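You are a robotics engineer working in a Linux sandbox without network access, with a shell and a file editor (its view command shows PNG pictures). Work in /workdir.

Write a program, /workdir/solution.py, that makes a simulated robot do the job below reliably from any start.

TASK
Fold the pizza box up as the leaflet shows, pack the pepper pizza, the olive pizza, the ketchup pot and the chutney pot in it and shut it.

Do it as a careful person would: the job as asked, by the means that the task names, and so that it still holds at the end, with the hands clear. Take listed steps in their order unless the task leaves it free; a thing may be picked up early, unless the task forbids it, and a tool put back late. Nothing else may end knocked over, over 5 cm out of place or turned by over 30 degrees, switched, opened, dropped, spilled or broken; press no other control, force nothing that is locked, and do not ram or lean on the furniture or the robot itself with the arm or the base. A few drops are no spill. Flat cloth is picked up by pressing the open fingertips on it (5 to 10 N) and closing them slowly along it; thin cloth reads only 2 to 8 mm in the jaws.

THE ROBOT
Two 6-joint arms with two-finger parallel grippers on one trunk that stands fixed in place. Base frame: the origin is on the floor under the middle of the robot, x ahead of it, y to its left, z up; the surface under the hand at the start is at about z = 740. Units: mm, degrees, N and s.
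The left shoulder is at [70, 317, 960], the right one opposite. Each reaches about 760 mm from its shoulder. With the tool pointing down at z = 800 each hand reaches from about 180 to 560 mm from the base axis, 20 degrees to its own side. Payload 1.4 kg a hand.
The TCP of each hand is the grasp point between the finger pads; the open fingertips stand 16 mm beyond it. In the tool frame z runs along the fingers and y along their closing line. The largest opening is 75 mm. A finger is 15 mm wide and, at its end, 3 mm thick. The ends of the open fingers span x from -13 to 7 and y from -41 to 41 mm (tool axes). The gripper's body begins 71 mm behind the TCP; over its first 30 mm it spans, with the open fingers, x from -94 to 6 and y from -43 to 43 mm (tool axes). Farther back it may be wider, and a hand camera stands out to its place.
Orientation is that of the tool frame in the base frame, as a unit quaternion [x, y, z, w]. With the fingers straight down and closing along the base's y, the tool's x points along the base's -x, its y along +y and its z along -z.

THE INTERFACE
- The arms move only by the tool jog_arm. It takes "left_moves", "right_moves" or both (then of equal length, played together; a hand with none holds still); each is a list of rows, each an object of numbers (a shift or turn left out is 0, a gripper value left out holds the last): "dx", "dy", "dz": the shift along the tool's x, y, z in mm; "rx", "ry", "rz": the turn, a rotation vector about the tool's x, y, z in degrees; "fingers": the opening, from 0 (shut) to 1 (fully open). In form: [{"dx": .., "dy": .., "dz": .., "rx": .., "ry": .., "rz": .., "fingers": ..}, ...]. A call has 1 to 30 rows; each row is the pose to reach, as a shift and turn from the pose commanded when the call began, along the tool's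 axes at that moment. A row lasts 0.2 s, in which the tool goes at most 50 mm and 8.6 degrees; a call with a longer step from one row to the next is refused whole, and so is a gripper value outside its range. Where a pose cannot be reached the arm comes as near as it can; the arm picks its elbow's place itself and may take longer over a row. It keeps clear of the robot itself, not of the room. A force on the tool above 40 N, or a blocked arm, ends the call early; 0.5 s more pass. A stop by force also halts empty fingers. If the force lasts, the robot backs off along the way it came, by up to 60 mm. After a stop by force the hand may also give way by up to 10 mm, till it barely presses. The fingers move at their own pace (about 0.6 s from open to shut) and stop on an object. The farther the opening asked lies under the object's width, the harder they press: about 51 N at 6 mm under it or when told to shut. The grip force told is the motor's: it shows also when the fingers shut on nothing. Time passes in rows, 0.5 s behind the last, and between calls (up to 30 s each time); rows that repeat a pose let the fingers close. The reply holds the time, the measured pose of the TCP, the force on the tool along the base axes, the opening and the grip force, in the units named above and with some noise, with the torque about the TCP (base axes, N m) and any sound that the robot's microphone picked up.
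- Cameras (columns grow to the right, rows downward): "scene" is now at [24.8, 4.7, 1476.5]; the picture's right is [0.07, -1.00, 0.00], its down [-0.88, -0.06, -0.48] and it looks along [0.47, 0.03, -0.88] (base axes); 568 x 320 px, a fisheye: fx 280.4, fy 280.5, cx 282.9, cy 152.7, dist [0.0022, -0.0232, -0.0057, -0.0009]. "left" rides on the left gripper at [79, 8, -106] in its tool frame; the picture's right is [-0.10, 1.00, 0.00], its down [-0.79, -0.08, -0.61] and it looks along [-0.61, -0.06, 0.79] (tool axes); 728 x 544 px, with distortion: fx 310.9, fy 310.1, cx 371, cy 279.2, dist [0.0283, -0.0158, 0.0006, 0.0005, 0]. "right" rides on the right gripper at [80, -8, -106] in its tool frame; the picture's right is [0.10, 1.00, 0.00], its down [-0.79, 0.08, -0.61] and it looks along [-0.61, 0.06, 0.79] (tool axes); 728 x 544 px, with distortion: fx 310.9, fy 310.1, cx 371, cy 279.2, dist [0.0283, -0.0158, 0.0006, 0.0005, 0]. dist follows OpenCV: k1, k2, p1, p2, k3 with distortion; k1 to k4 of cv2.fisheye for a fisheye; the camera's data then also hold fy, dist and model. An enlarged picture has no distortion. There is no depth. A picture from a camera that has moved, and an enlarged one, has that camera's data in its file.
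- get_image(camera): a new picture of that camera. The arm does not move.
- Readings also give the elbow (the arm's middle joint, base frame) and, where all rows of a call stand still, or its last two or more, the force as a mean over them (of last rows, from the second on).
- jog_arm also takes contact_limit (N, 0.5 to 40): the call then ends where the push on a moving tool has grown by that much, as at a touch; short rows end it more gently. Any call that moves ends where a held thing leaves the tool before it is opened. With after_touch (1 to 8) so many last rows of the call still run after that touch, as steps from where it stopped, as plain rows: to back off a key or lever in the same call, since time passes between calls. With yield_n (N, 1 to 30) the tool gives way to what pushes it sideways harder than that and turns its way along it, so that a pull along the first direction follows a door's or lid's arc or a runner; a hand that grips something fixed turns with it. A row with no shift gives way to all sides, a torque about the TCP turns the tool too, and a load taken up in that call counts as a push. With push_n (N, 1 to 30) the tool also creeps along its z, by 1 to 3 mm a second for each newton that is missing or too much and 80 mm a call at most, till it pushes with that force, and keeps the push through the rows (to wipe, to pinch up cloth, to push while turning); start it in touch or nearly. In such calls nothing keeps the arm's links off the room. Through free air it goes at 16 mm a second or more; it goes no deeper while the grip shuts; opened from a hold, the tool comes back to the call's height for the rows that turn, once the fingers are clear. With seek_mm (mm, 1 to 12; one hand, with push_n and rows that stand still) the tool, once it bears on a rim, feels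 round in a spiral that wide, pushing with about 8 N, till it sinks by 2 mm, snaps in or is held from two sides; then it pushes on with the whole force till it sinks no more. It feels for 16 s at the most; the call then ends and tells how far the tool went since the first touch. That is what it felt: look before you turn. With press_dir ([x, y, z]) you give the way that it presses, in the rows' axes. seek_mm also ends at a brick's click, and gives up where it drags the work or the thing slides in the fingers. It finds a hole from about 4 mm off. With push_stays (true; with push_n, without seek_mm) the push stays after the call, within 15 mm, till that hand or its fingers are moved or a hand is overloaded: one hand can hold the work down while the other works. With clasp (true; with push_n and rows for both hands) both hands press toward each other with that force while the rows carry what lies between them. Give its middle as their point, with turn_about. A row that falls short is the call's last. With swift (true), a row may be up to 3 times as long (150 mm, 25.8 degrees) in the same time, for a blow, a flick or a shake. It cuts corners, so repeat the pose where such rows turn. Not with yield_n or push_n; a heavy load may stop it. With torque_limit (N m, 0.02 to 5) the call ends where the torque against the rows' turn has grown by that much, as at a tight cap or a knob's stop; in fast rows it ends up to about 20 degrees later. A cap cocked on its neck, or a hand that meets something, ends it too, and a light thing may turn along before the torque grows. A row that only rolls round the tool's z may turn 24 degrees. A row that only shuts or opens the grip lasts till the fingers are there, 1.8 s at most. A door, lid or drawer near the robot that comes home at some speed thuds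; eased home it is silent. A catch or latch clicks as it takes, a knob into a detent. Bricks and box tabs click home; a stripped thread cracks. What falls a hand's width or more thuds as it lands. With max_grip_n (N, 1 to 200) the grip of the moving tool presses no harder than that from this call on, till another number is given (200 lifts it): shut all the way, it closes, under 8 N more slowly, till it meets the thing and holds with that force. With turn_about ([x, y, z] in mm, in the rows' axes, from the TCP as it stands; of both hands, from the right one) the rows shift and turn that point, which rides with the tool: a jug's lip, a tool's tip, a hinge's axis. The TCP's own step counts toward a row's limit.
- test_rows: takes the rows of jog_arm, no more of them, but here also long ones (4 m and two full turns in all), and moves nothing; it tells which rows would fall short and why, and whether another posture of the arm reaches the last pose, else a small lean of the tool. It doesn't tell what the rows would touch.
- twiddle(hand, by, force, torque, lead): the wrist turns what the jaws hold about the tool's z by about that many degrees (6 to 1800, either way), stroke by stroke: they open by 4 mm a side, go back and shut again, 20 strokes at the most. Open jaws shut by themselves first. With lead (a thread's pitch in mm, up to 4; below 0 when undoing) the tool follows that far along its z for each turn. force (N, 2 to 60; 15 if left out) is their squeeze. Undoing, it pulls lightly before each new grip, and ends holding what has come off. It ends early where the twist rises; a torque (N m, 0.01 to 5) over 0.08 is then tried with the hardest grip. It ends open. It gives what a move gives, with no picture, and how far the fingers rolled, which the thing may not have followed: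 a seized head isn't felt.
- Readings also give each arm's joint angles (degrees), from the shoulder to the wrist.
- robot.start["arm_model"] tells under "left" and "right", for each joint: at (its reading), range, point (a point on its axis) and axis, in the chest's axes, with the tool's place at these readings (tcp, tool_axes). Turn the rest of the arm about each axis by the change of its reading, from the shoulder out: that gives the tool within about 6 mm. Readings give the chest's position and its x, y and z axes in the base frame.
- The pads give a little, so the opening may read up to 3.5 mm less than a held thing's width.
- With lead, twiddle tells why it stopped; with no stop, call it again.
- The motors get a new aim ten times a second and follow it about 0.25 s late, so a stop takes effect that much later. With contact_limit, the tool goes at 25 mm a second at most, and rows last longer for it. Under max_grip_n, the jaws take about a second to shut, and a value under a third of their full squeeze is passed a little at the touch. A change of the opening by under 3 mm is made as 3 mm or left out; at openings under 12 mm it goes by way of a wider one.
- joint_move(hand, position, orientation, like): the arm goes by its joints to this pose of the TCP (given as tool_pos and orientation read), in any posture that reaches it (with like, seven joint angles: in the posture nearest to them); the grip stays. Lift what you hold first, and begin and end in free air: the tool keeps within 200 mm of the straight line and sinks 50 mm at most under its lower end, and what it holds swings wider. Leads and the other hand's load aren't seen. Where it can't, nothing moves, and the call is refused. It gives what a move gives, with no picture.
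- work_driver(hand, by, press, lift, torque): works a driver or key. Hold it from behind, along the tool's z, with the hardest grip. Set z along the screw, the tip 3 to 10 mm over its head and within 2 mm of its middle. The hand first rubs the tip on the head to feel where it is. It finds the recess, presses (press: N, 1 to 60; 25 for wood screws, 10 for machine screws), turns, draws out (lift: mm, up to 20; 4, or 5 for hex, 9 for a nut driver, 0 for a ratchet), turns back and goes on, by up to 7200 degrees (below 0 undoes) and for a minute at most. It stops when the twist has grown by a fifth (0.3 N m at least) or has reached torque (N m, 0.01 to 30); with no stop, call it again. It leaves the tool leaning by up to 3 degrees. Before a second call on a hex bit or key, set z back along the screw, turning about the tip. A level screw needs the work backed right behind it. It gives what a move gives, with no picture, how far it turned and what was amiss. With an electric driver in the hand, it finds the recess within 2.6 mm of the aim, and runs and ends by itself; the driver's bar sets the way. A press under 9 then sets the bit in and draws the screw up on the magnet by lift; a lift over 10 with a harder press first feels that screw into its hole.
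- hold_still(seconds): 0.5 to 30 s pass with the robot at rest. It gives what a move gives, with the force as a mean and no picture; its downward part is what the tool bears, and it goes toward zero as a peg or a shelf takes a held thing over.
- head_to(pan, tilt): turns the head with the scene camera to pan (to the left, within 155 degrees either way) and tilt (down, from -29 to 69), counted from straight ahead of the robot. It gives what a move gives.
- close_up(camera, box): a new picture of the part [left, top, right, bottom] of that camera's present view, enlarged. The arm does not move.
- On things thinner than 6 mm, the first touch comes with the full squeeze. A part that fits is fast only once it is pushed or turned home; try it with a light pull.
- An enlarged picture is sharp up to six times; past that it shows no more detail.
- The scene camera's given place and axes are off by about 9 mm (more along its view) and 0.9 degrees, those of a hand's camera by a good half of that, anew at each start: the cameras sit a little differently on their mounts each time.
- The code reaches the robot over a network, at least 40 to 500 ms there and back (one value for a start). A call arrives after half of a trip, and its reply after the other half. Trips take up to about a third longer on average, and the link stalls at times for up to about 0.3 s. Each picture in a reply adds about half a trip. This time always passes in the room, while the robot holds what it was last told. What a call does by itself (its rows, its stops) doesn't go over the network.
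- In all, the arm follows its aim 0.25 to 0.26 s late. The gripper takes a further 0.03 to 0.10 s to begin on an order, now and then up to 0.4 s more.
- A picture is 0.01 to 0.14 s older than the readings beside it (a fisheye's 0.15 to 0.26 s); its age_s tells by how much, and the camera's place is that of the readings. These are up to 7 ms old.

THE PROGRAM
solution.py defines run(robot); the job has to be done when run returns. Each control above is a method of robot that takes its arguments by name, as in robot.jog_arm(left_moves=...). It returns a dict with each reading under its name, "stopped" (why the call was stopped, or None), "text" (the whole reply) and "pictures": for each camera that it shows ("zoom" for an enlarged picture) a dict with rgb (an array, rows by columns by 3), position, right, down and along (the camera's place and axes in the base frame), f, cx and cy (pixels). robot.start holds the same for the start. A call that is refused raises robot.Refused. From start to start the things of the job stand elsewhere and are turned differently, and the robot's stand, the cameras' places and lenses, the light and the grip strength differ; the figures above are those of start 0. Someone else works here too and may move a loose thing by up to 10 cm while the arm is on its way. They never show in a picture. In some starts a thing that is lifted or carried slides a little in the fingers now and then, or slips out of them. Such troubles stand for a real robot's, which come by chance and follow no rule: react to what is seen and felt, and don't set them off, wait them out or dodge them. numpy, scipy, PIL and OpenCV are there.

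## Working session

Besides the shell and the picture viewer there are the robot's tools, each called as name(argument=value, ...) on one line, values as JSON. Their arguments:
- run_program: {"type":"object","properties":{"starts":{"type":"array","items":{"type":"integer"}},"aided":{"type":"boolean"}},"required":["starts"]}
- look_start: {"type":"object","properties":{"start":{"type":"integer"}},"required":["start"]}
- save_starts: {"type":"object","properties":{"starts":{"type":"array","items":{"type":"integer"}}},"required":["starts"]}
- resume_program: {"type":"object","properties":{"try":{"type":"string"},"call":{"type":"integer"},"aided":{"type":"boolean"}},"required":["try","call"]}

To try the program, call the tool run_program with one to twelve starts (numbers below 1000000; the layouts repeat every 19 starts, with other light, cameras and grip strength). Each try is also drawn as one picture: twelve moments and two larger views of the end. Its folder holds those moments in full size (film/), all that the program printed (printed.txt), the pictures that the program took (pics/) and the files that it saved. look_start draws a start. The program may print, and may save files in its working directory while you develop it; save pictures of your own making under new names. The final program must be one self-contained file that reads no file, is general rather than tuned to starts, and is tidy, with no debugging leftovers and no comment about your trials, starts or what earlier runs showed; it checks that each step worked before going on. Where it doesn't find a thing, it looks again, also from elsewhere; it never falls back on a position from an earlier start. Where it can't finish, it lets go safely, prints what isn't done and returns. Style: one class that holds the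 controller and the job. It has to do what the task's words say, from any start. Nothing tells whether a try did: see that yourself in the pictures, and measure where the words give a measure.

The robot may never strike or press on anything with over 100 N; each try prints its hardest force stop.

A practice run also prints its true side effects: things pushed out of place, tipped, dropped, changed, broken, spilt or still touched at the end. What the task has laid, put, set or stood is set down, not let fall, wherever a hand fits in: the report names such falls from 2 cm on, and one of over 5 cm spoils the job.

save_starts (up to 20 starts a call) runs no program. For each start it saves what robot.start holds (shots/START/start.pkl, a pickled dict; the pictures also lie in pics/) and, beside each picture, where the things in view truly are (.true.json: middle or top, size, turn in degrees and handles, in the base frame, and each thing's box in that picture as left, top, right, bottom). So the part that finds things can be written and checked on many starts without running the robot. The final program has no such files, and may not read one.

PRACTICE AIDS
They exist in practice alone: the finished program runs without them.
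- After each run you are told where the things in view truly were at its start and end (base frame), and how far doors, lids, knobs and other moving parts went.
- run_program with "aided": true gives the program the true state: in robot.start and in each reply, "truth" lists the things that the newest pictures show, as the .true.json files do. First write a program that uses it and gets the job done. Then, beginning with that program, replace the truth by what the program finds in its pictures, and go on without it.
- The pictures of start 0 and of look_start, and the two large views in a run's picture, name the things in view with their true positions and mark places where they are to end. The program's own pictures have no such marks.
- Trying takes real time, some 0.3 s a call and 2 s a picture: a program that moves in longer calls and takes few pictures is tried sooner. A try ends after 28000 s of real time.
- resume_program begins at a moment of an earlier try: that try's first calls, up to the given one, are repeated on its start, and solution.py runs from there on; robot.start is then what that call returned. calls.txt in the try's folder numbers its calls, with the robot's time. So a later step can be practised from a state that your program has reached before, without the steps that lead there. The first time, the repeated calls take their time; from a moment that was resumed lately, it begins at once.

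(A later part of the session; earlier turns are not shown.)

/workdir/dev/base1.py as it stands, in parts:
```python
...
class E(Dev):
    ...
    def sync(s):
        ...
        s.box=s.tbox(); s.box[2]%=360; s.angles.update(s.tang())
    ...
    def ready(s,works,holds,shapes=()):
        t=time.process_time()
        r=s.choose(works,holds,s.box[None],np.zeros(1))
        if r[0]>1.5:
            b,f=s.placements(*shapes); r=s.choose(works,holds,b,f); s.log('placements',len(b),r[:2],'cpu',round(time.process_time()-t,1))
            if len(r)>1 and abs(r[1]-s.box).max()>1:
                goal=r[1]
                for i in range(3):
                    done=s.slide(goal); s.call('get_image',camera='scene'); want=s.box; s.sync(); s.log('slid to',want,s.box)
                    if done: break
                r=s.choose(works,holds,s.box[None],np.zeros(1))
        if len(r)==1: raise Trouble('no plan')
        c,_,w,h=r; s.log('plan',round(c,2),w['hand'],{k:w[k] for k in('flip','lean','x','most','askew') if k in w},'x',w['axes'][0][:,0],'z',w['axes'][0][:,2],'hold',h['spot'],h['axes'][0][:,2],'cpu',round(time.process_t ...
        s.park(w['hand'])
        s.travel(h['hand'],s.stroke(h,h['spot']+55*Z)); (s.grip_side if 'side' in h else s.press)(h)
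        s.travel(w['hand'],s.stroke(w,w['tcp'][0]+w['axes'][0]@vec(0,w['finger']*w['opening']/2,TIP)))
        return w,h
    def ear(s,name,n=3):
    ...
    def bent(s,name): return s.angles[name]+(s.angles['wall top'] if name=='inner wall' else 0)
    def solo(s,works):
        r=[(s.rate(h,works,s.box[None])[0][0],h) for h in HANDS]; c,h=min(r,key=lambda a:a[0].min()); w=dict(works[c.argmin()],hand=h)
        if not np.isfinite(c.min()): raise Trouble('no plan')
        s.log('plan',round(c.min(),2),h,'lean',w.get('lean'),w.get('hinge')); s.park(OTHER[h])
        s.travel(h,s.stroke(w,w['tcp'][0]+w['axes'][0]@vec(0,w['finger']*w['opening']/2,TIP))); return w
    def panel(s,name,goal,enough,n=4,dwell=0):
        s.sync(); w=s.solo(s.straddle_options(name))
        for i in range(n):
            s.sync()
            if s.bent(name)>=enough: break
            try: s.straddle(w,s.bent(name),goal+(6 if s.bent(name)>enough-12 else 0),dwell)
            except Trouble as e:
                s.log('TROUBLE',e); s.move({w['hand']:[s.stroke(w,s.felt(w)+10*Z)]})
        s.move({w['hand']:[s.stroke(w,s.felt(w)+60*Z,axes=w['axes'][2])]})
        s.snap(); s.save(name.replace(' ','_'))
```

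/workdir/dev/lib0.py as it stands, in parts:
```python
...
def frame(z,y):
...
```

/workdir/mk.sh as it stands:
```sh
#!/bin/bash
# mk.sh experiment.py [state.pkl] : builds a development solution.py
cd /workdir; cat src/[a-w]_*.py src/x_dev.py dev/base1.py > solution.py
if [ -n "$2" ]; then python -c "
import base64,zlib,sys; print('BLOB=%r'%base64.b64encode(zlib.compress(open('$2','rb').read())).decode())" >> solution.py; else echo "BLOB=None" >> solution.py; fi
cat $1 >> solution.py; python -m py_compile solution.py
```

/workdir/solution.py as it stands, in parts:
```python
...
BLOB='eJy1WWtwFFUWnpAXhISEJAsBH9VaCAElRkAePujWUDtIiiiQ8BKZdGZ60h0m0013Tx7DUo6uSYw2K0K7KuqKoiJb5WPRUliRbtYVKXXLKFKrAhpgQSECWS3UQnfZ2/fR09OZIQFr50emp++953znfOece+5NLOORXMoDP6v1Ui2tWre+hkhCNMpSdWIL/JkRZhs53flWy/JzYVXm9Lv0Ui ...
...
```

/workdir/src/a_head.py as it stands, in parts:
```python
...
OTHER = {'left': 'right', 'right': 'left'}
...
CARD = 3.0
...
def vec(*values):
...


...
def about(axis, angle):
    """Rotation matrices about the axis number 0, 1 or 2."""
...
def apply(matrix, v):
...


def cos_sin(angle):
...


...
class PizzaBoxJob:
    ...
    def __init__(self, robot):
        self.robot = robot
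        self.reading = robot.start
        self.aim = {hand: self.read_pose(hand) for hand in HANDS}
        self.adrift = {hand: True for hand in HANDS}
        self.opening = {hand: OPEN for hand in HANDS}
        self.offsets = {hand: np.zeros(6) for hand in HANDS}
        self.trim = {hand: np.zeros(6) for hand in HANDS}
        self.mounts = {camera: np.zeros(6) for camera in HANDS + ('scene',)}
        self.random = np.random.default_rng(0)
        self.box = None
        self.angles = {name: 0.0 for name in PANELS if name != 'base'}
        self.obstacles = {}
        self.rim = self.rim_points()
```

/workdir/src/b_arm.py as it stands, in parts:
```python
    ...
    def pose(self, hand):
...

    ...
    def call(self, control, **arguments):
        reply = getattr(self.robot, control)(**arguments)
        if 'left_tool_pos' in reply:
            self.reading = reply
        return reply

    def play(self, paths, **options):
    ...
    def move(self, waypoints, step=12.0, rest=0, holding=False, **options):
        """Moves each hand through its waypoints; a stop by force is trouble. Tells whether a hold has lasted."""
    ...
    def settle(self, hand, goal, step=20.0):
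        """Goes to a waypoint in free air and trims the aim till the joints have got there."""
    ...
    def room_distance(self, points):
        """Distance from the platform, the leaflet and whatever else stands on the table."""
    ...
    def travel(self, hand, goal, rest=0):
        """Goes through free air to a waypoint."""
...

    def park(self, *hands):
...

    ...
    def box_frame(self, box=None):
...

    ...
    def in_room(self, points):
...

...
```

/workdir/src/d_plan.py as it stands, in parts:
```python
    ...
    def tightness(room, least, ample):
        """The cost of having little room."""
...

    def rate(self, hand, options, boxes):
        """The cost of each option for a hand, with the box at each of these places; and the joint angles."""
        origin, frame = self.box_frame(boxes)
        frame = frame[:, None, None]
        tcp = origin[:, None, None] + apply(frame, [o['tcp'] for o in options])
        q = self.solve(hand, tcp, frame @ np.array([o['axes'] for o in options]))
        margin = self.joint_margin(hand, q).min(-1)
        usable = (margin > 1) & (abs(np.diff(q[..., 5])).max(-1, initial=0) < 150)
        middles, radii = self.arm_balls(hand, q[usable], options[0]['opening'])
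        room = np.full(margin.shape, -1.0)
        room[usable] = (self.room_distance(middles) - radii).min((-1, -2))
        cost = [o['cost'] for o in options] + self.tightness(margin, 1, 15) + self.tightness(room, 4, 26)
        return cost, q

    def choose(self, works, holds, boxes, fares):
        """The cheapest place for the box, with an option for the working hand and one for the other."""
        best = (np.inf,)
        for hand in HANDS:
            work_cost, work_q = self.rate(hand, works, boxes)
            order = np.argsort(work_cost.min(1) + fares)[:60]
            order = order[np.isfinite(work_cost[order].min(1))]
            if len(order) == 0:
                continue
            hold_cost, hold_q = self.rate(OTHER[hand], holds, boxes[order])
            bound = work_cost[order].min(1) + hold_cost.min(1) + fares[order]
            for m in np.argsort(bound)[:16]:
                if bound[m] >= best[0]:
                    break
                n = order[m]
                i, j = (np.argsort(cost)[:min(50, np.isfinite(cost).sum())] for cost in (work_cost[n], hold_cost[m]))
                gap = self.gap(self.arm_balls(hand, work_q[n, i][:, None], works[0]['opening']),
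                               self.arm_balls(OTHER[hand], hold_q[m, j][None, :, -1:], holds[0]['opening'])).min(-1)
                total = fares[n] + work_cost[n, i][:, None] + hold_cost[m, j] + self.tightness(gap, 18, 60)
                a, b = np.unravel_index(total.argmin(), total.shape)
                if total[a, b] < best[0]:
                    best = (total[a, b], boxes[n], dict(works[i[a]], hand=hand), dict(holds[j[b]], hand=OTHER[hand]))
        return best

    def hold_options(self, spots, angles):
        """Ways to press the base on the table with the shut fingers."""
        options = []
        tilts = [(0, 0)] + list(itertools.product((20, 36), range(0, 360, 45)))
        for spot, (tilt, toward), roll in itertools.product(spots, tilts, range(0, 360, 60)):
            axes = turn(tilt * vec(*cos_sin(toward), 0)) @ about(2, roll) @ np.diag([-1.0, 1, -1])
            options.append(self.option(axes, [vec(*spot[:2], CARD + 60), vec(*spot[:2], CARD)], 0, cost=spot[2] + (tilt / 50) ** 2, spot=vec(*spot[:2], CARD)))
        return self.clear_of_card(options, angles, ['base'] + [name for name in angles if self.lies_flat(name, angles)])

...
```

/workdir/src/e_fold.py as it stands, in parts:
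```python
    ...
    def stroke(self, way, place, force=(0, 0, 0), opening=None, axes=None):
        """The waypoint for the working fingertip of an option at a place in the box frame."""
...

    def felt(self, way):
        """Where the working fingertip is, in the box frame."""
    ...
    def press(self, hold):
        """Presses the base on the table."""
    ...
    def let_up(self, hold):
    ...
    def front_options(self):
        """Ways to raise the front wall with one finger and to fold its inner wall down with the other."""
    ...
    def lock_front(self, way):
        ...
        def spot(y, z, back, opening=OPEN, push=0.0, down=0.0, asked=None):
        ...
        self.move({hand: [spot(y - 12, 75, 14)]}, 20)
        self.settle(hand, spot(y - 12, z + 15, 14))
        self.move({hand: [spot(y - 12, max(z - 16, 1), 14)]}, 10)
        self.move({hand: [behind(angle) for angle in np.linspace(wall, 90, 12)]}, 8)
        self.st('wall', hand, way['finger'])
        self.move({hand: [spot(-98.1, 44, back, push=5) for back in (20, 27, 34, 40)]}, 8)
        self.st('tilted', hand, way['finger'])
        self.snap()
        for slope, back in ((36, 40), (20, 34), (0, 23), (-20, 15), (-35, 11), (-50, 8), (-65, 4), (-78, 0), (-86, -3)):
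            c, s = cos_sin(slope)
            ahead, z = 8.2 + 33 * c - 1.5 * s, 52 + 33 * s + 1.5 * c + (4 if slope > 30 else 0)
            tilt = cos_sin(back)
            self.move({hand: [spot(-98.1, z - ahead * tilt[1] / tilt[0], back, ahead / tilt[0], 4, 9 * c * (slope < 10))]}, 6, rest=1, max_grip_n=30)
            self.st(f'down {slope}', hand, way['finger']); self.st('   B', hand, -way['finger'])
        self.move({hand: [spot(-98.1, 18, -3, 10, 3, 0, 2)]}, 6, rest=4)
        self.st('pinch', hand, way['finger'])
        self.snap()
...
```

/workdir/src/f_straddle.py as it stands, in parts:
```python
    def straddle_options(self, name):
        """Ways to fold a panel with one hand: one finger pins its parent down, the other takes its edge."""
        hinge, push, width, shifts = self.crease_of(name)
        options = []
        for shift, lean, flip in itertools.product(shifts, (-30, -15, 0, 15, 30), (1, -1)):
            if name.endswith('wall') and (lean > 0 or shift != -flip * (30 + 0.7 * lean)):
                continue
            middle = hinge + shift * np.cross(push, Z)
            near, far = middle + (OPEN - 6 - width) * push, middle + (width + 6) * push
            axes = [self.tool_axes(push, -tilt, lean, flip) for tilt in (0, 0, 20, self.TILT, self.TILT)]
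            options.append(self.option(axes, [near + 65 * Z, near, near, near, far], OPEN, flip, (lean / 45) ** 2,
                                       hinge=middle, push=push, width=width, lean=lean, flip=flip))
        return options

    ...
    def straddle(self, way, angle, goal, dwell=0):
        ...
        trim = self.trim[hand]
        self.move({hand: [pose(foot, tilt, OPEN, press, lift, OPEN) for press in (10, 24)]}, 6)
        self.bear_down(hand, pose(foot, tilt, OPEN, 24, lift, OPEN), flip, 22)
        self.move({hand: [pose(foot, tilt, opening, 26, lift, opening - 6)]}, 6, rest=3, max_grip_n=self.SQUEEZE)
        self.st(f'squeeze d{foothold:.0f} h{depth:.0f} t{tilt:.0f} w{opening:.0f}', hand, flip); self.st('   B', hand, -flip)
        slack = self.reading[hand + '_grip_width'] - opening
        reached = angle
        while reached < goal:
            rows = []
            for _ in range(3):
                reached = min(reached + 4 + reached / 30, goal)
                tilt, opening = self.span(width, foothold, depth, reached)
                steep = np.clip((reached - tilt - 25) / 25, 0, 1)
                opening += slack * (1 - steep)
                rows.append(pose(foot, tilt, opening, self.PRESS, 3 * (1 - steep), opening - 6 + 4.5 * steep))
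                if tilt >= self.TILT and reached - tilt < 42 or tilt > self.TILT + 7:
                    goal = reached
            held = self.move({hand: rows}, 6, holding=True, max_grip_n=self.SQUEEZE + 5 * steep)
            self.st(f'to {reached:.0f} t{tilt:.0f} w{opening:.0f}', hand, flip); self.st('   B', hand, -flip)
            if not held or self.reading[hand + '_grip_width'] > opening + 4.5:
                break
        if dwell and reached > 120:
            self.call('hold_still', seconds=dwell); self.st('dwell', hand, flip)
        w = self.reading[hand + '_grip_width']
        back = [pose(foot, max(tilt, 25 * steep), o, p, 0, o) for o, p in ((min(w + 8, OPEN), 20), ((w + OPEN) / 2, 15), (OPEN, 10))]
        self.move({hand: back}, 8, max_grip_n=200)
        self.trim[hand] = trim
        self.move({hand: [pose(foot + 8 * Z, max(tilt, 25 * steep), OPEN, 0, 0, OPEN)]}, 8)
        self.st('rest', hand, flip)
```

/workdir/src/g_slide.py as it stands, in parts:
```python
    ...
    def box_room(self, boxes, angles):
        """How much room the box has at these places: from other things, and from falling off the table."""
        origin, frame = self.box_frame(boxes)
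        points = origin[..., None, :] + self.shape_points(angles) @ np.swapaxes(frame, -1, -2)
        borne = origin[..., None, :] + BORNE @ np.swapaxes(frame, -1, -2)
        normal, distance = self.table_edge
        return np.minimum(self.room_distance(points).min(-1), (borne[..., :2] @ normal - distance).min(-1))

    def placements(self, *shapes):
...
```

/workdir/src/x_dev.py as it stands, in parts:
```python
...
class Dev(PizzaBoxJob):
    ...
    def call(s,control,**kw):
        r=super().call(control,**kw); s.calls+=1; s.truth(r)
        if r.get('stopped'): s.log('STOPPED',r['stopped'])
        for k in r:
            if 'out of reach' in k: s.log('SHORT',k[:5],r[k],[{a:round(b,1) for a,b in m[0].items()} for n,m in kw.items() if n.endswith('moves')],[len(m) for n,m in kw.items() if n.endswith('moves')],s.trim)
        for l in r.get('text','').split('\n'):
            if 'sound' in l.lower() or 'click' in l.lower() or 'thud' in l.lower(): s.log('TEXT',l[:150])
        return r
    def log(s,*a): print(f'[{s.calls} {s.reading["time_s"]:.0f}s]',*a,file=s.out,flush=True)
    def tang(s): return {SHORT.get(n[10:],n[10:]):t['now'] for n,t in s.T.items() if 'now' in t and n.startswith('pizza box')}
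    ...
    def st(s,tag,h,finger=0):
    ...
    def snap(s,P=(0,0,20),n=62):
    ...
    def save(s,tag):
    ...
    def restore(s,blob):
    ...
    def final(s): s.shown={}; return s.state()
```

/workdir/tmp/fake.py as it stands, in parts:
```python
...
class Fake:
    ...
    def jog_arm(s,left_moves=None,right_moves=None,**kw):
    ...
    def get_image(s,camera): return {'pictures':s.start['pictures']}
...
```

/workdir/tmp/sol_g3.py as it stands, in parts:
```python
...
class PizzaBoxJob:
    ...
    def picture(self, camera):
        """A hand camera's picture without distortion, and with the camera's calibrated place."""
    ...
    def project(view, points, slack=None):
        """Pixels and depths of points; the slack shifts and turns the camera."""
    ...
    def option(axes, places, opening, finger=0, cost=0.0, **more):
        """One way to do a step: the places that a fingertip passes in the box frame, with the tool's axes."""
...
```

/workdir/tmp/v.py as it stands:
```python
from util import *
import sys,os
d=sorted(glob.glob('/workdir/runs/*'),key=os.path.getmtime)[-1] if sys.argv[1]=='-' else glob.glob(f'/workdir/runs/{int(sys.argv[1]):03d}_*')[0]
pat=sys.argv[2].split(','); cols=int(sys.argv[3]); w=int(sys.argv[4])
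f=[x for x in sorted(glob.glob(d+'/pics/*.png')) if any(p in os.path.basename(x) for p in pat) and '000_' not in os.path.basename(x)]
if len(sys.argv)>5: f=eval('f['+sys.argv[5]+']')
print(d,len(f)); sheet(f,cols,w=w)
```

View /workdir/tmp/a.png

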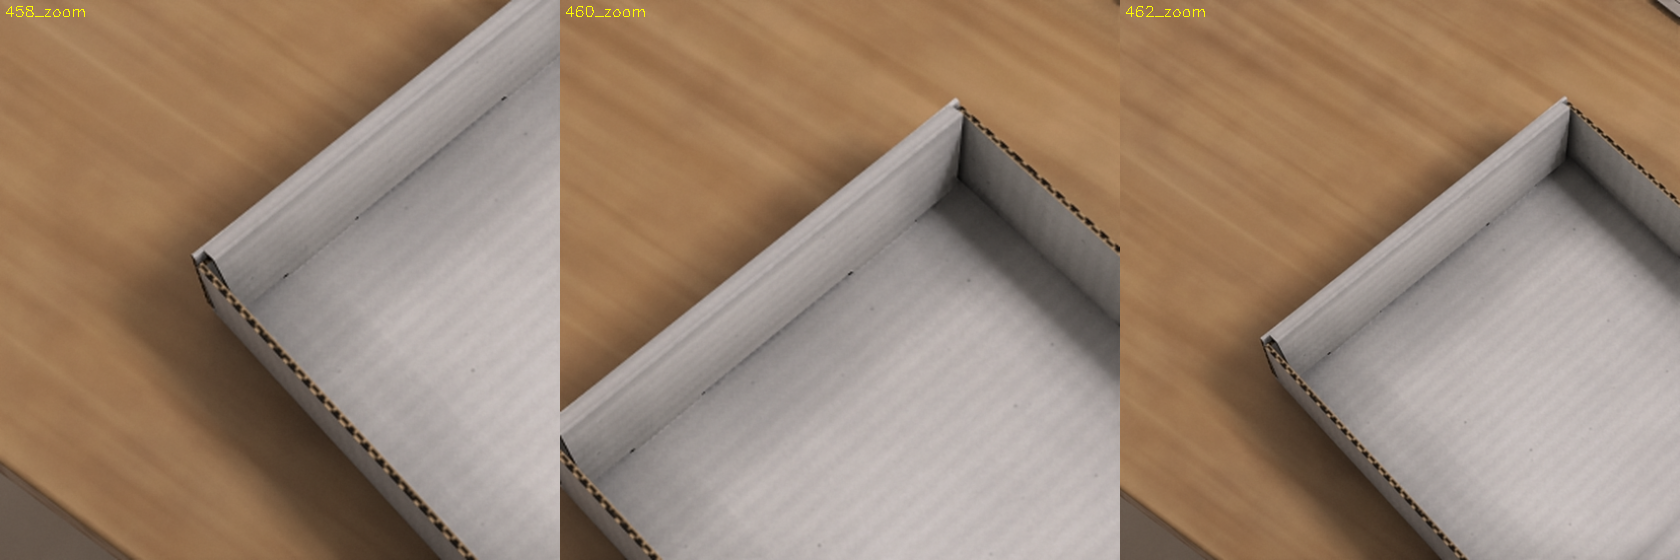

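```bash
cd /workdir && tail -1 runs/030_start8/calls.txt; python - <<'E'
p='src/x_dev.py'; t=open(p).read()
t=t.replace("""        for l in r.get('text','').split('\\n'):
            if 'sound' in l.lower() or 'click' in l.lower() or 'thud' in l.lower(): s.log('TEXT',l[:150])
""","""        if control in('jog_arm','hold_still'):
            for l in r.get('text','').split('\\n'):
                if l and not l.startswith(('left','right','time_s','chest','head','stopped in','truth')): s.log('TEXT',l[:150])
""")
open(p,'w').write(t)
E
cat > dev/g6.py <<'E'
def run(robot):
    s=E(robot); s.restore(BLOB); s.calls=409
    opts=[s.option(about(2,r)@np.diag([-1.,1,-1]),[vec(0,-92,110),vec(0,-92,52)],0,spot=vec(0,-92,54)) for r in(90,270)]
    w=s.solo(opts); h=w['hand']; s.call('get_image',camera='scene'); s.call('get_image',camera=h)
    s.settle(h,s.stroke(w,w['spot']+10*Z)); s.move({h:[s.stroke(w,w['spot']-3*Z)]},4); s.st('touch',h); spot=s.felt(w)
    for f in(6,12,18,24,30): s.move({h:[s.stroke(w,spot,-f*Z)]}); s.st(f'f{f}',h); s.log({k:v for k,v in s.tang().items() if 'wall' in k})
    s.call('get_image',camera=h)
    s.move({h:[s.stroke(w,spot+30*Z)]}); s.st('up',h); s.park(h)
    for P in((55,-90,3),): s.snap(P,26)
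    s.call('get_image',camera='scene'); s.save('locked'); print(s.final())
E
./mk.sh dev/g6.py runs/030_start8/state_locked.pkl
```

```text
409 773.6 s close_up
```

resume_program(try="030_start8", call=409, aided=true)

```text
start 8: the program ran to its end; ended at 797 s after 17 calls; force stops 0; side effects: none; picture: runs/031_start8/film.png
truly, at the start (base frame, mm): pizza box middle [340.0, -9.0, 741.0], turned 137.0 degrees; pepper pizza middle [720.0, -13.0, 755.0], turned 178.0 degrees; pizza box inside top [338.0, -10.0, 743.0], turned 137.0 degrees; olive pizza middle [719.0, 73.0, 755.0], turned -178.0 degrees; ketchup pot middle [757.0, 181.0, 760.0], turned -180.0 degrees; chutney pot middle [681.0, 181.0, 760.0], turned -180.0 degrees; pizza box back wall middle [256.0, -98.0, 741.0], turned to -0.0 degrees (shut 90.0, open 0.0); pizza box left back ear middle [349.0, -184.0, 741.0], turned to 0.0 degrees (shut 90.0, open 0.0); pizza box left side middle [432.0, -96.0, 741.0], turned to 0.0 degrees (shut 90.0, open 0.0); pizza box lid middle [177.0, -183.0, 741.0], turned to 0.0 degrees (shut 90.0, open 0.0); pizza box left lid wing middle [259.0, -265.0, 741.0], turned to 0.0 degrees (shut 90.0, open 0.0); pizza box right front ear middle [331.0, 167.0, 741.0], turned to -0.0 degrees (shut 90.0, open 0.0); pizza box right back ear middle [164.0, -11.0, 741.0], turned to 0.0 degrees (shut 90.0, open 0.0); pizza box right side middle [247.0, 77.0, 741.0], turned to 0.0 degrees (shut 90.0, open 0.0); pizza box right lid wing middle [89.0, -106.0, 741.0], turned to 0.0 degrees (shut 90.0, open 0.0); box leaflet middle [530.0, -304.0, 873.0], turned -144.0 degrees
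truly, at the end (base frame, mm): pizza box middle [303.0, -80.0, 742.0], turned 123.0 degrees; pepper pizza middle [720.0, -13.0, 755.0], turned 178.0 degrees; pizza box inside top [302.0, -81.0, 743.0], turned 123.0 degrees; olive pizza middle [719.0, 73.0, 755.0], turned -178.0 degrees; ketchup pot middle [757.0, 181.0, 760.0], turned -180.0 degrees; chutney pot middle [681.0, 181.0, 760.0], turned -180.0 degrees; pizza box left lid wing middle [163.0, -309.0, 742.0], turned to 0.0 degrees (shut 90.0, open 0.0); pizza box left back ear middle [262.0, -237.0, 767.0], turned to -16.6 degrees (shut 90.0, open 0.0); pizza box lid middle [103.0, -209.0, 741.0], turned to 0.0 degrees (shut 90.0, open 0.0)
truly, parts that move: pizza box back wall turns from 90 (shut) to 0 (open) degrees: -0 at the start, -0.1 to -0 on the way, -0 at the end; pizza box left back ear turns from 90 (shut) to 0 (open) degrees: 0 at the start, -16.6 to 0 on the way, -16.6 at the end; pizza box left side turns from 90 (shut) to 0 (open) degrees: 0 at the start, 0 to 90 on the way, 90 at the end; pizza box lid turns from 90 (shut) to 0 (open) degrees: 0 at the start, 0 to 0 on the way, 0 at the end; pizza box left lid wing turns from 90 (shut) to 0 (open) degrees: 0 at the start, 0 to 0 on the way, 0 at the end; pizza box right front ear turns from 90 (shut) to 0 (open) degrees: -0 at the start, -0 to 89.6 on the way, 89.6 at the end; pizza box right back ear turns from 90 (shut) to 0 (open) degrees: 0 at the start, 0 to 0 on the way, 0 at the end; pizza box right side turns from 90 (shut) to 0 (open) degrees: 0 at the start, 0 to 88.4 on the way, 88.4 at the end
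LBE=-17 LS=90 RFE=90 RBE=-6 RS=88 FW=90 WT=70 LFE=90 IW=108 box[303. -80. 123.]
```

```bash
cd /workdir && python tmp/lg.py - | cut -c1-200;  python tmp/v.py - zoom,left,right 3 560
```

```text
[409 772s] plan 0.0 left lean None None
[415 784s] touch l tip [-2 -92.7 55.4] F [-4.2 2.1 13.4] w 0.0 g 39.5 LS=90 RFE=90 RS=88 FW=90 LFE=90 IW=108 box[303 -80 123]
[416 785s] f6 l tip [-2.2 -92.1 55.2] F [7.5 2.9 9.7] w 0.0 g 39.3
[416 785s] {'back wall': -0.1, 'front wall': 89.7, 'wall top': 70.2, 'inner wall': 107.9}
[417 786s] f12 l tip [-1.8 -91.6 53.9] F [-0 1.2 16.9] w 0.0 g 39.6
[417 786s] {'back wall': -0.1, 'front wall': 89.7, 'wall top': 70.3, 'inner wall': 107.8}
[418 787s] f18 l tip [-1.6 -91.3 53.1] F [-1.5 1.3 21.6] w 0.0 g 39.2
[418 787s] {'back wall': -0.1, 'front wall': 89.7, 'wall top': 70.4, 'inner wall': 107.6}
[419 788s] f24 l tip [0.1 -90.8 51.2] F [2.4 2 24.7] w 0.0 g 39.2
[419 788s] {'back wall': -0.1, 'front wall': 89.7, 'wall top': 70.4, 'inner wall': 107.5}
[420 789s] f30 l tip [1.4 -90 49.4] F [-1.8 1.4 27.9] w 0.0 g 39.4
[420 789s] {'back wall': -0.1, 'front wall': 89.7, 'wall top': 70.5, 'inner wall': 107.4}
[422 790s] up l tip [-7.1 -91.7 79.9] F [-1.6 -0.1 -3] w 0.0 g 38.7
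[426 797s] SAVED locked call 426

/workdir/runs/031_start8 4
```

```bash
cd /workdir && cat > dev/g6.py <<'E'
def run(robot):
    s=E(robot); s.restore(BLOB)
    opts=[s.option(about(0,-t)@about(2,270+r)@np.diag([-1.,1,-1]),[vec(x,-35,110),vec(x,-35,16)],75,spot=vec(x,-35,16),cost=(30-t)/30+abs(r)/60) for t in(15,22,30) for x in(-30,30) for r in(-20,0,20)]
    w=s.solo(opts); h=w['hand']; s.move({h:[s.stroke(w,w['spot'])]},rest=2)
    v=s.picture(h); s.log(w['spot'],w['axes'][0])
    for P in((37,-88,3),(74,-88,3),(-37,-88,3),(-74,-88,3),(0,-88,40)):
        u=s.project(v,s.in_room([P]))[0][0]; n=46
        try: s.call('close_up',camera=h,box=[int(x) for x in(u[0]-n,u[1]-n,u[0]+n,u[1]+n)])
        except Exception as e: print(e)
E
./mk.sh dev/g6.py runs/031_start8/state_locked.pkl; tail -1 runs/031_start8/calls.txt
```

```text
426 797.1 s get_image
```

resume_program(try="031_start8", call=426)

```text
start 8: the program ran to its end; ended at 807 s after 8 calls; force stops 0; side effects: none; picture: runs/032_start8/film.png
truly, at the start (base frame, mm): pizza box middle [340.0, -9.0, 741.0], turned 137.0 degrees; pepper pizza middle [720.0, -13.0, 755.0], turned 178.0 degrees; pizza box inside top [338.0, -10.0, 743.0], turned 137.0 degrees; olive pizza middle [719.0, 73.0, 755.0], turned -178.0 degrees; ketchup pot middle [757.0, 181.0, 760.0], turned -180.0 degrees; chutney pot middle [681.0, 181.0, 760.0], turned -180.0 degrees; pizza box back wall middle [256.0, -98.0, 741.0], turned to -0.0 degrees (shut 90.0, open 0.0); pizza box left back ear middle [349.0, -184.0, 741.0], turned to 0.0 degrees (shut 90.0, open 0.0); pizza box left side middle [432.0, -96.0, 741.0], turned to 0.0 degrees (shut 90.0, open 0.0); pizza box lid middle [177.0, -183.0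, 741.0], turned to 0.0 degrees (shut 90.0, open 0.0); pizza box left lid wing middle [259.0, -265.0, 741.0], turned to 0.0 degrees (shut 90.0, open 0.0); pizza box right front ear middle [331.0, 167.0, 741.0], turned to -0.0 degrees (shut 90.0, open 0.0); pizza box right back ear middle [164.0, -11.0, 741.0], turned to 0.0 degrees (shut 90.0, open 0.0); pizza box right side middle [247.0, 77.0, 741.0], turned to 0.0 degrees (shut 90.0, open 0.0); pizza box right lid wing middle [89.0, -106.0, 741.0], turned to 0.0 degrees (shut 90.0, open 0.0); box leaflet middle [530.0, -304.0, 873.0], turned -144.0 degrees
truly, at the end (base frame, mm): pizza box middle [303.0, -80.0, 742.0], turned 123.0 degrees; pepper pizza middle [720.0, -13.0, 755.0], turned 178.0 degrees; pizza box inside top [302.0, -81.0, 743.0], turned 123.0 degrees; olive pizza middle [719.0, 73.0, 755.0], turned -178.0 degrees; ketchup pot middle [757.0, 181.0, 760.0], turned -180.0 degrees; chutney pot middle [681.0, 181.0, 760.0], turned -180.0 degrees; pizza box inner wall middle [378.0, -32.0, 769.0], turned to 107.6 degrees (shut 90.0, open 0.0); pizza box wall top middle [382.0, -30.0, 793.0], turned to 70.2 degrees (shut 90.0, open 0.0); pizza box left side middle [358.0, -166.0, 767.0], turned to 90.0 degrees (shut 90.0, open 0.0); pizza box right front ear middle [342.0, 32.0, 767.0], turned to 89.6 degrees (shut 90.0, open 0.0); pizza box right side middle [248.0, 6.0, 767.0], turned to 88.4 degrees (shut 90.0, open 0.0); pizza box back wall middle [201.0, -146.0, 742.0], turned to -0.0 degrees (shut 90.0, open 0.0); pizza box left back ear middle [262.0, -237.0, 767.0], turned to -16.6 degrees (shut 90.0, open 0.0); pizza box lid middle [103.0, -209.0, 741.0], turned to 0.0 degrees (shut 90.0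, open 0.0); box leaflet middle [530.0, -304.0, 873.0], turned -144.0 degrees; pizza box left lid wing middle [163.0, -309.0, 742.0], turned to 0.0 degrees (shut 90.0, open 0.0)
truly, parts that move: pizza box back wall turns from 90 (shut) to 0 (open) degrees: -0 at the start, -0.1 to -0 on the way, -0 at the end; pizza box left back ear turns from 90 (shut) to 0 (open) degrees: 0 at the start, -16.6 to 0 on the way, -16.6 at the end; pizza box left side turns from 90 (shut) to 0 (open) degrees: 0 at the start, 0 to 90 on the way, 90 at the end; pizza box lid turns from 90 (shut) to 0 (open) degrees: 0 at the start, 0 to 0 on the way, 0 at the end; pizza box left lid wing turns from 90 (shut) to 0 (open) degrees: 0 at the start, 0 to 0 on the way, 0 at the end; pizza box right front ear turns from 90 (shut) to 0 (open) degrees: -0 at the start, -0 to 89.6 on the way, 89.6 at the end; pizza box right back ear turns from 90 (shut) to 0 (open) degrees: 0 at the start, 0 to 0 on the way, 0 at the end; pizza box right side turns from 90 (shut) to 0 (open) degrees: 0 at the start, 0 to 88.4 on the way, 88.4 at the end
```

```bash
cd /workdir && python tmp/v.py - zoom,left,right 3 500
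```

```text
/workdir/runs/032_start8 6
```

View /workdir/tmp/a.png

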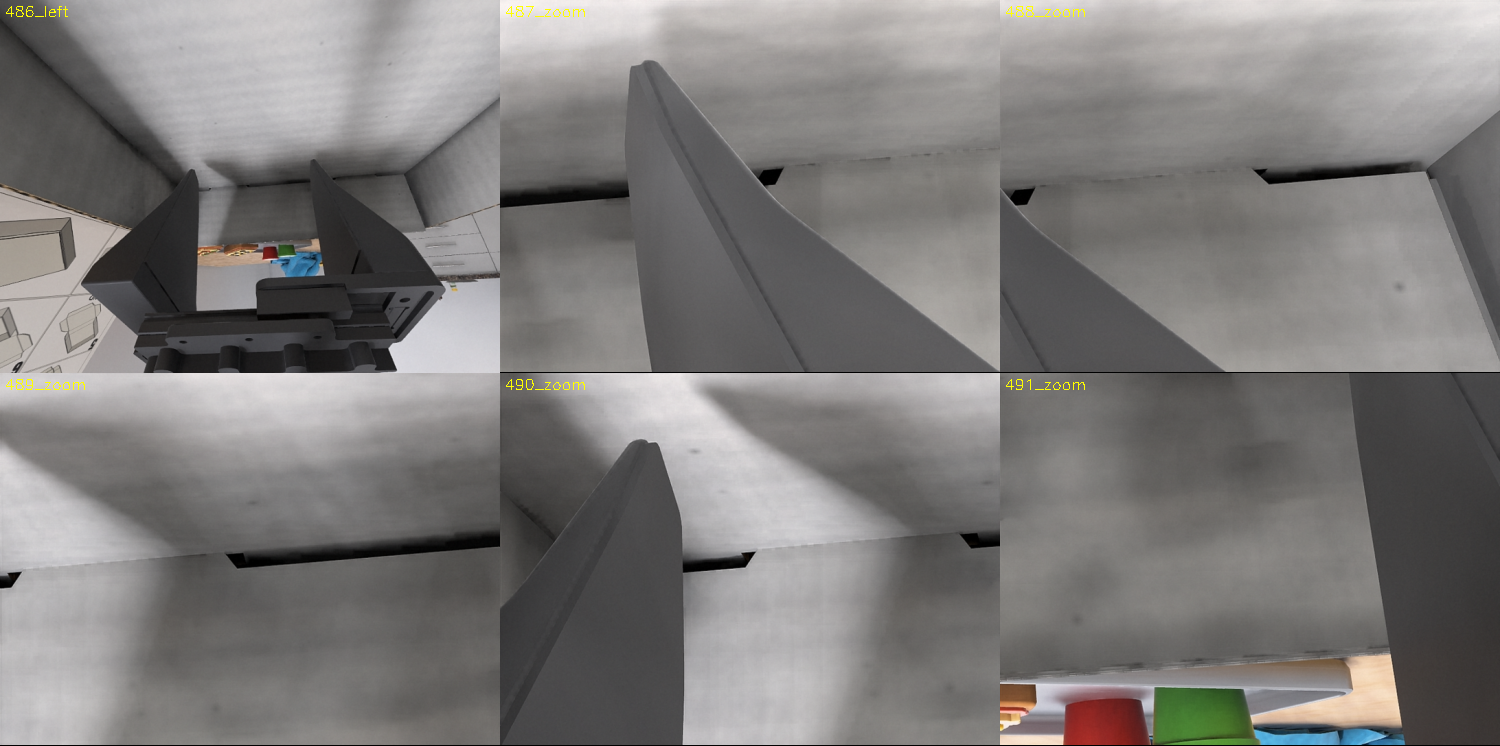

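```bash
cd /workdir && cat > solution.py <<'E'
def run(robot):
    def show(tag,r):
        T={t['name'][10:]:t.get('now') for t in r['truth']}
        print(tag,r['left_tool_pos'],r['left_contact_force'],r['left_grip_width'],r['left_gripper_force'],[T.get(k) for k in('front wall','wall top','inner wall')],r['stopped'],[l for l in r['text'].split('\n') if l and not l.startswith(('left','right','time_s','chest','head','truth'))])
    robot.get_image(camera='left')
    for g in(20,10,5): show(g,robot.jog_arm(left_moves=[dict(fingers=0)]*6,max_grip_n=g))
    for i in range(3): show('down',robot.jog_arm(left_moves=[dict(fingers=0,dz=2.6,dx=1.5)]*3,max_grip_n=10))
    show('rel',robot.jog_arm(left_moves=[dict(fingers=.6)]*5+[dict(fingers=.6,dz=-25),dict(fingers=.6,dz=-50)],max_grip_n=200))
E
```

```text
(no output)
```

resume_program(try="029_start8", call=393, aided=true)

```text
start 8: the program ran to its end; ended at 769 s after 8 calls; force stops 0; side effects: box is still touched; picture: runs/033_start8/film.png
truly, at the start (base frame, mm): pizza box middle [340.0, -9.0, 741.0], turned 137.0 degrees; pepper pizza middle [720.0, -13.0, 755.0], turned 178.0 degrees; pizza box inside top [338.0, -10.0, 743.0], turned 137.0 degrees; olive pizza middle [719.0, 73.0, 755.0], turned -178.0 degrees; ketchup pot middle [757.0, 181.0, 760.0], turned -180.0 degrees; chutney pot middle [681.0, 181.0, 760.0], turned -180.0 degrees; pizza box back wall middle [256.0, -98.0, 741.0], turned to -0.0 degrees (shut 90.0, open 0.0); pizza box left back ear middle [349.0, -184.0, 741.0], turned to 0.0 degrees (shut 90.0, open 0.0); pizza box left side middle [432.0, -96.0, 741.0], turned to 0.0 degrees (shut 90.0, open 0.0); pizza box lid middle [177.0, -183.0, 741.0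], turned to 0.0 degrees (shut 90.0, open 0.0); pizza box left lid wing middle [259.0, -265.0, 741.0], turned to 0.0 degrees (shut 90.0, open 0.0); pizza box right front ear middle [331.0, 167.0, 741.0], turned to -0.0 degrees (shut 90.0, open 0.0); pizza box right back ear middle [164.0, -11.0, 741.0], turned to 0.0 degrees (shut 90.0, open 0.0); pizza box right side middle [247.0, 77.0, 741.0], turned to 0.0 degrees (shut 90.0, open 0.0); pizza box right lid wing middle [89.0, -106.0, 741.0], turned to 0.0 degrees (shut 90.0, open 0.0); box leaflet middle [530.0, -304.0, 873.0], turned -144.0 degrees
truly, at the end (base frame, mm): pizza box middle [303.0, -80.0, 741.0], turned 123.0 degrees; pepper pizza middle [720.0, -13.0, 755.0], turned 178.0 degrees; pizza box inside top [302.0, -81.0, 743.0], turned 123.0 degrees; olive pizza middle [719.0, 73.0, 755.0], turned -178.0 degrees; ketchup pot middle [757.0, 181.0, 760.0], turned -180.0 degrees; chutney pot middle [681.0, 181.0, 760.0], turned -180.0 degrees; pizza box wall top middle [382.0, -30.0, 792.0], turned to 80.4 degrees (shut 90.0, open 0.0); pizza box right front ear middle [342.0, 31.0, 767.0], turned to 89.6 degrees (shut 90.0, open 0.0); pizza box inner wall middle [378.0, -32.0, 768.0], turned to 98.7 degrees (shut 90.0, open 0.0); pizza box front wall middle [384.0, -28.0, 767.0], turned to 89.5 degrees (shut 90.0, open 0.0); pizza box left side middle [358.0, -166.0, 767.0], turned to 90.0 degrees (shut 90.0, open 0.0); pizza box back wall middle [201.0, -146.0, 741.0], turned to 0.0 degrees (shut 90.0, open 0.0); pizza box left back ear middle [261.0, -237.0, 766.0], turned to -16.6 degrees (shut 90.0, open 0.0); pizza box right side middle [248.0, 5.0, 767.0], turned to 88.8 degrees (shut 90.0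, open 0.0); pizza box lid middle [103.0, -209.0, 742.0], turned to -0.0 degrees (shut 90.0, open 0.0); pizza box left lid wing middle [163.0, -309.0, 742.0], turned to 0.0 degrees (shut 90.0, open 0.0)
truly, parts that move: pizza box back wall turns from 90 (shut) to 0 (open) degrees: -0 at the start, -0 to -0 on the way, 0 at the end; pizza box left back ear turns from 90 (shut) to 0 (open) degrees: 0 at the start, -16.6 to 0 on the way, -16.6 at the end; pizza box left side turns from 90 (shut) to 0 (open) degrees: 0 at the start, 0 to 90.1 on the way, 90 at the end; pizza box lid turns from 90 (shut) to 0 (open) degrees: 0 at the start, 0 to 0 on the way, -0 at the end; pizza box left lid wing turns from 90 (shut) to 0 (open) degrees: 0 at the start, 0 to 0 on the way, 0 at the end; pizza box right front ear turns from 90 (shut) to 0 (open) degrees: -0 at the start, -0 to 90 on the way, 89.6 at the end; pizza box right back ear turns from 90 (shut) to 0 (open) degrees: 0 at the start, 0 to 0 on the way, 0 at the end; pizza box right side turns from 90 (shut) to 0 (open) degrees: 0 at the start, 0 to 90 on the way, 88.8 at the end
20 [361.8, -23.9, 772.2] [-1.7, 5.9, 3.1] 8.9 19.5 [90.4, 70.7, 109.4] None []
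10 [361.8, -24.0, 772.1] [-1.9, 6.9, 3.6] 9.2 12.5 [90.4, 72.9, 107.3] None []
5 [362.0, -23.7, 772.2] [3.4, -0.6, 2.0] 9.5 7.3 [90.4, 79.6, 100.8] None ['heard: click, click']
down [362.0, -23.7, 771.3] [-2.8, 5.5, 9.9] 9.5 6.9 [90.4, 79.6, 100.8] None []
down [362.5, -24.4, 769.3] [-4.4, 7.0, 11.0] 9.5 7.5 [90.5, 79.9, 100.6] None []
down [362.5, -24.7, 767.5] [-4.0, 6.8, 16.1] 9.5 7.9 [90.5, 80.0, 100.4] None []
rel [352.0, -8.8, 805.0] [3.4, -4.4, -2.6] 45.6 0.1 [89.5, 80.4, 98.7] None []
```

```bash
cd /workdir
python - <<'E'
p='src/e_fold.py'; t=open(p).read()
a=t.index("        for slope, back in ((36, 40)")
t=t[:a]+'''        rows = []
        for slope, back, radius in ((36, 40, 33), (20, 34, 33), (0, 23, 33), (-20, 15, 33), (-35, 11, 34), (-50, 7, 36), (-60, 3, 39)):
            c, s = cos_sin(slope)
            ahead, z = 8.2 + radius * c - 1.5 * s, 52 + radius * s + 1.5 * c + (4 if slope > 30 else 0)
            tilt = cos_sin(back)
            rows += [spot(-98.1, z - ahead * tilt[1] / tilt[0], back, ahead / tilt[0], 4, 6 * c * (slope < 10))] * 2
        self.move({hand: rows}, 6, max_grip_n=200)
        self.st('down', hand, way['finger']); self.st('   B', hand, -way['finger'])
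        self.heard = ''
        for height in (14, 11, 8):
            self.move({hand: [spot(-98.1, height, 0, 28, 3)]}, 6, max_grip_n=200)
            self.move({hand: [spot(-98.1, height, 0, 12, 3, 0, 0)]}, 4, rest=6)
            self.st('pinch', hand, way['finger'])
            if self.reading[hand + '_grip_width'] < 12:
                self.move({hand: [spot(-98.1, height, 0, 10, 0, 0, 0)]}, rest=10, max_grip_n=4)
                self.st('eased', hand, way['finger'])
                if 'click' not in self.heard:
                    self.move({hand: [spot(-98.1, height - 3, 0, 10, 0, 8, 0)]}, 3, rest=4, max_grip_n=8)
                    self.st('dragged', hand, way['finger'])
            if 'click' in self.heard:
                break
        self.move({hand: [spot(-98.1 - gap, 14, 0, 10 + 2 * gap) for gap in (5, 10, 15)] + [spot(-113, 80, 0, 40)]}, 15, max_grip_n=200)
        self.st('rest', hand, way['finger'])
        return 'click' in self.heard
'''
open(p,'w').write(t)
p='src/b_arm.py'; t=open(p).read()
t=t.replace("""            self.reading = reply
        return reply""","""            self.reading = reply
        self.heard += str(reply.get('heard', ''))
        return reply""")
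open(p,'w').write(t)
p='src/a_head.py'; t=open(p).read()
t=t.replace("        self.adrift =","        self.heard = ''\n        self.adrift =")
open(p,'w').write(t)
p='src/d_plan.py'; t=open(p).read()
t=t.replace("""        cost = [o['cost'] for o in options] + self.tightness(margin, 1, 15) + self.tightness(room, 4, 26)
""","""        cost = [o['cost'] for o in options] + self.tightness(margin, 1, 15) + self.tightness(room, 4, 26)
        if 'foot' in options[0]:
            feet = origin[:, None] + apply(frame[:, 0], [o['foot'] for o in options])
            cost = cost + self.tightness(self.table_room(feet), 6, 25)
""")
t=t.replace("""            if len(order) == 0:
                continue
""","""            if len(order) == 0:
                continue
            if holds is None:
                n, i = order[0], work_cost[order[0]].argmin()
                best = min(best, (fares[n] + work_cost[n, i], boxes[n], dict(works[i], hand=hand), None), key=lambda plan: plan[0])
                continue
""")
t=t.replace("spot=vec(*spot[:2], CARD)))","spot=vec(*spot[:2], CARD), foot=vec(*spot[:2], 0)))")
open(p,'w').write(t)
p='src/f_straddle.py'; t=open(p).read()
t=t.replace("hinge=middle, push=push,","foot=middle + 15 * push, hinge=middle, push=push,")
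open(p,'w').write(t)
p='src/g_slide.py'; t=open(p).read()
t=t.replace("""        normal, distance = self.table_edge
        return np.minimum(self.room_distance(points).min(-1), (borne[..., :2] @ normal - distance).min(-1))
""","""        return np.minimum(self.room_distance(points).min(-1), self.table_room(borne).min(-1))

    def table_room(self, points):
        normal, distance = self.table_edge
        return points[..., :2] @ normal - distance
""")
open(p,'w').write(t)
p='dev/base1.py'; t=open(p).read()
t=t.replace("""'hold',h['spot'],h['axes'][0][:,2],'cpu',round(time.process_time()-t,1))
        s.park(w['hand'])
        s.travel(h['hand'],s.stroke(h,h['spot']+55*Z)); (s.grip_side if 'side' in h else s.press)(h)
""","""'hold',h and (h['spot'],h['axes'][0][:,2]),'cpu',round(time.process_time()-t,1))
        if h: s.park(w['hand']); s.travel(h['hand'],s.stroke(h,h['spot']+55*Z)); s.press(h)
        else: s.park(OTHER[w['hand']])
""")
a=t.index("    def solo"); b=t.index("    def panel")
t=t[:a]+"    def solo(s,works): return s.ready(works,None)[0]\n"+t[b:]
t=t.replace("s.sync(); w=s.solo","s.call('get_image',camera='scene'); s.sync(); w=s.solo")
open(p,'w').write(t)
E
grep -n "heard" runs/033_start8/printed.txt | head -2
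cat > dev/g7.py <<'E'
def run(robot):
    s=E(robot); s.restore(BLOB)
    try:
        w,h=[o for o in s.front_options() if (o['x'],o['lean'],o['flip'])==(20,-30,-1)][0],s.option(about(0,0),[vec(0,0,0)],0)
        w['hand']='left'; h=dict(s.option(s.box_frame()[1].T@s.pose('right')[1],[vec(0,0,0)],0),hand='right')
        print(s.lock_front(w)); s.let_up(h); s.snap(); s.save('front')
        s.ear('left back ear'); s.ear('right back ear')
    except Trouble as e: print('TROUBLE',e)
    print(s.final())
E
./mk.sh dev/g7.py runs/027_start8/state_lifted.pkl
```

```text
3:5 [362.0, -23.7, 772.2] [3.4, -0.6, 2.0] 9.5 7.3 [90.4, 79.6, 100.8] None ['heard: click, click']
```

resume_program(try="027_start8", call=369, aided=true)

```text
start 8: the program ran to its end; ended at 909 s after 97 calls; force stops 0; side effects: none; picture: runs/034_start8/film.png
truly, at the start (base frame, mm): pizza box middle [340.0, -9.0, 741.0], turned 137.0 degrees; pepper pizza middle [720.0, -13.0, 755.0], turned 178.0 degrees; pizza box inside top [338.0, -10.0, 743.0], turned 137.0 degrees; olive pizza middle [719.0, 73.0, 755.0], turned -178.0 degrees; ketchup pot middle [757.0, 181.0, 760.0], turned -180.0 degrees; chutney pot middle [681.0, 181.0, 760.0], turned -180.0 degrees; pizza box back wall middle [256.0, -98.0, 741.0], turned to -0.0 degrees (shut 90.0, open 0.0); pizza box left back ear middle [349.0, -184.0, 741.0], turned to 0.0 degrees (shut 90.0, open 0.0); pizza box left side middle [432.0, -96.0, 741.0], turned to 0.0 degrees (shut 90.0, open 0.0); pizza box lid middle [177.0, -183.0, 741.0], turned to 0.0 degrees (shut 90.0, open 0.0); pizza box left lid wing middle [259.0, -265.0, 741.0], turned to 0.0 degrees (shut 90.0, open 0.0); pizza box right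 front ear middle [331.0, 167.0, 741.0], turned to -0.0 degrees (shut 90.0, open 0.0); pizza box right back ear middle [164.0, -11.0, 741.0], turned to 0.0 degrees (shut 90.0, open 0.0); pizza box right side middle [247.0, 77.0, 741.0], turned to 0.0 degrees (shut 90.0, open 0.0); pizza box right lid wing middle [89.0, -106.0, 741.0], turned to 0.0 degrees (shut 90.0, open 0.0); box leaflet middle [530.0, -304.0, 873.0], turned -144.0 degrees
truly, at the end (base frame, mm): pizza box middle [427.0, -82.0, 741.0], turned 107.0 degrees; pepper pizza middle [720.0, -13.0, 755.0], turned 178.0 degrees; pizza box inside top [425.0, -82.0, 743.0], turned 107.0 degrees; olive pizza middle [719.0, 73.0, 755.0], turned -178.0 degrees; ketchup pot middle [757.0, 181.0, 760.0], turned -180.0 degrees; chutney pot middle [681.0, 181.0, 760.0], turned -180.0 degrees; pizza box right back ear middle [314.0, -39.0, 766.0], turned to 85.3 degrees (shut 90.0, open 0.0); pizza box wall top middle [516.0, -55.0, 792.0], turned to 80.8 degrees (shut 90.0, open 0.0); pizza box left side middle [456.0, -178.0, 767.0], turned to 91.5 degrees (shut 90.0, open 0.0); pizza box left front ear middle [537.0, -123.0, 766.0], turned to 89.6 degrees (shut 90.0, open 0.0); pizza box inner wall middle [512.0, -56.0, 768.0], turned to 98.3 degrees (shut 90.0, open 0.0); pizza box front wall middle [519.0, -54.0, 767.0], turned to 89.5 degrees (shut 90.0, open 0.0); pizza box right side middle [397.0, 15.0, 767.0], turned to 90.4 degrees (shut 90.0, open 0.0); pizza box back wall middle [310.0, -117.0, 741.0], turned to -0.0 degrees (shut 90.0, open 0.0); pizza box left back ear middle [357.0, -179.0, 766.0], turned to 86.6 degrees (shut 90.0, open 0.0); pizza box right front ear middle [495.0, 14.0, 766.0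], turned to 89.6 degrees (shut 90.0, open 0.0)
truly, parts that move: pizza box back wall turns from 90 (shut) to 0 (open) degrees: -0 at the start, -0.6 to 0.9 on the way, -0 at the end; pizza box left back ear turns from 90 (shut) to 0 (open) degrees: 0 at the start, -36.1 to 146 on the way, 86.6 at the end; pizza box left side turns from 90 (shut) to 0 (open) degrees: 0 at the start, 0 to 150 on the way, 91.5 at the end; pizza box lid turns from 90 (shut) to 0 (open) degrees: 0 at the start, -0.1 to 0.1 on the way, -0 at the end; pizza box left lid wing turns from 90 (shut) to 0 (open) degrees: 0 at the start, 0 to 0 on the way, 0 at the end; pizza box right front ear turns from 90 (shut) to 0 (open) degrees: -0 at the start, -17.6 to 144.1 on the way, 89.6 at the end; pizza box right back ear turns from 90 (shut) to 0 (open) degrees: 0 at the start, -17.6 to 144 on the way, 85.3 at the end; pizza box right side turns from 90 (shut) to 0 (open) degrees: 0 at the start, 0 to 142.9 on the way, 90.4 at the end
True
LBE=87 LS=92 RFE=90 RBE=85 RS=90 FW=90 WT=81 LFE=90 IW=98 box[427. -82. 107.]
```

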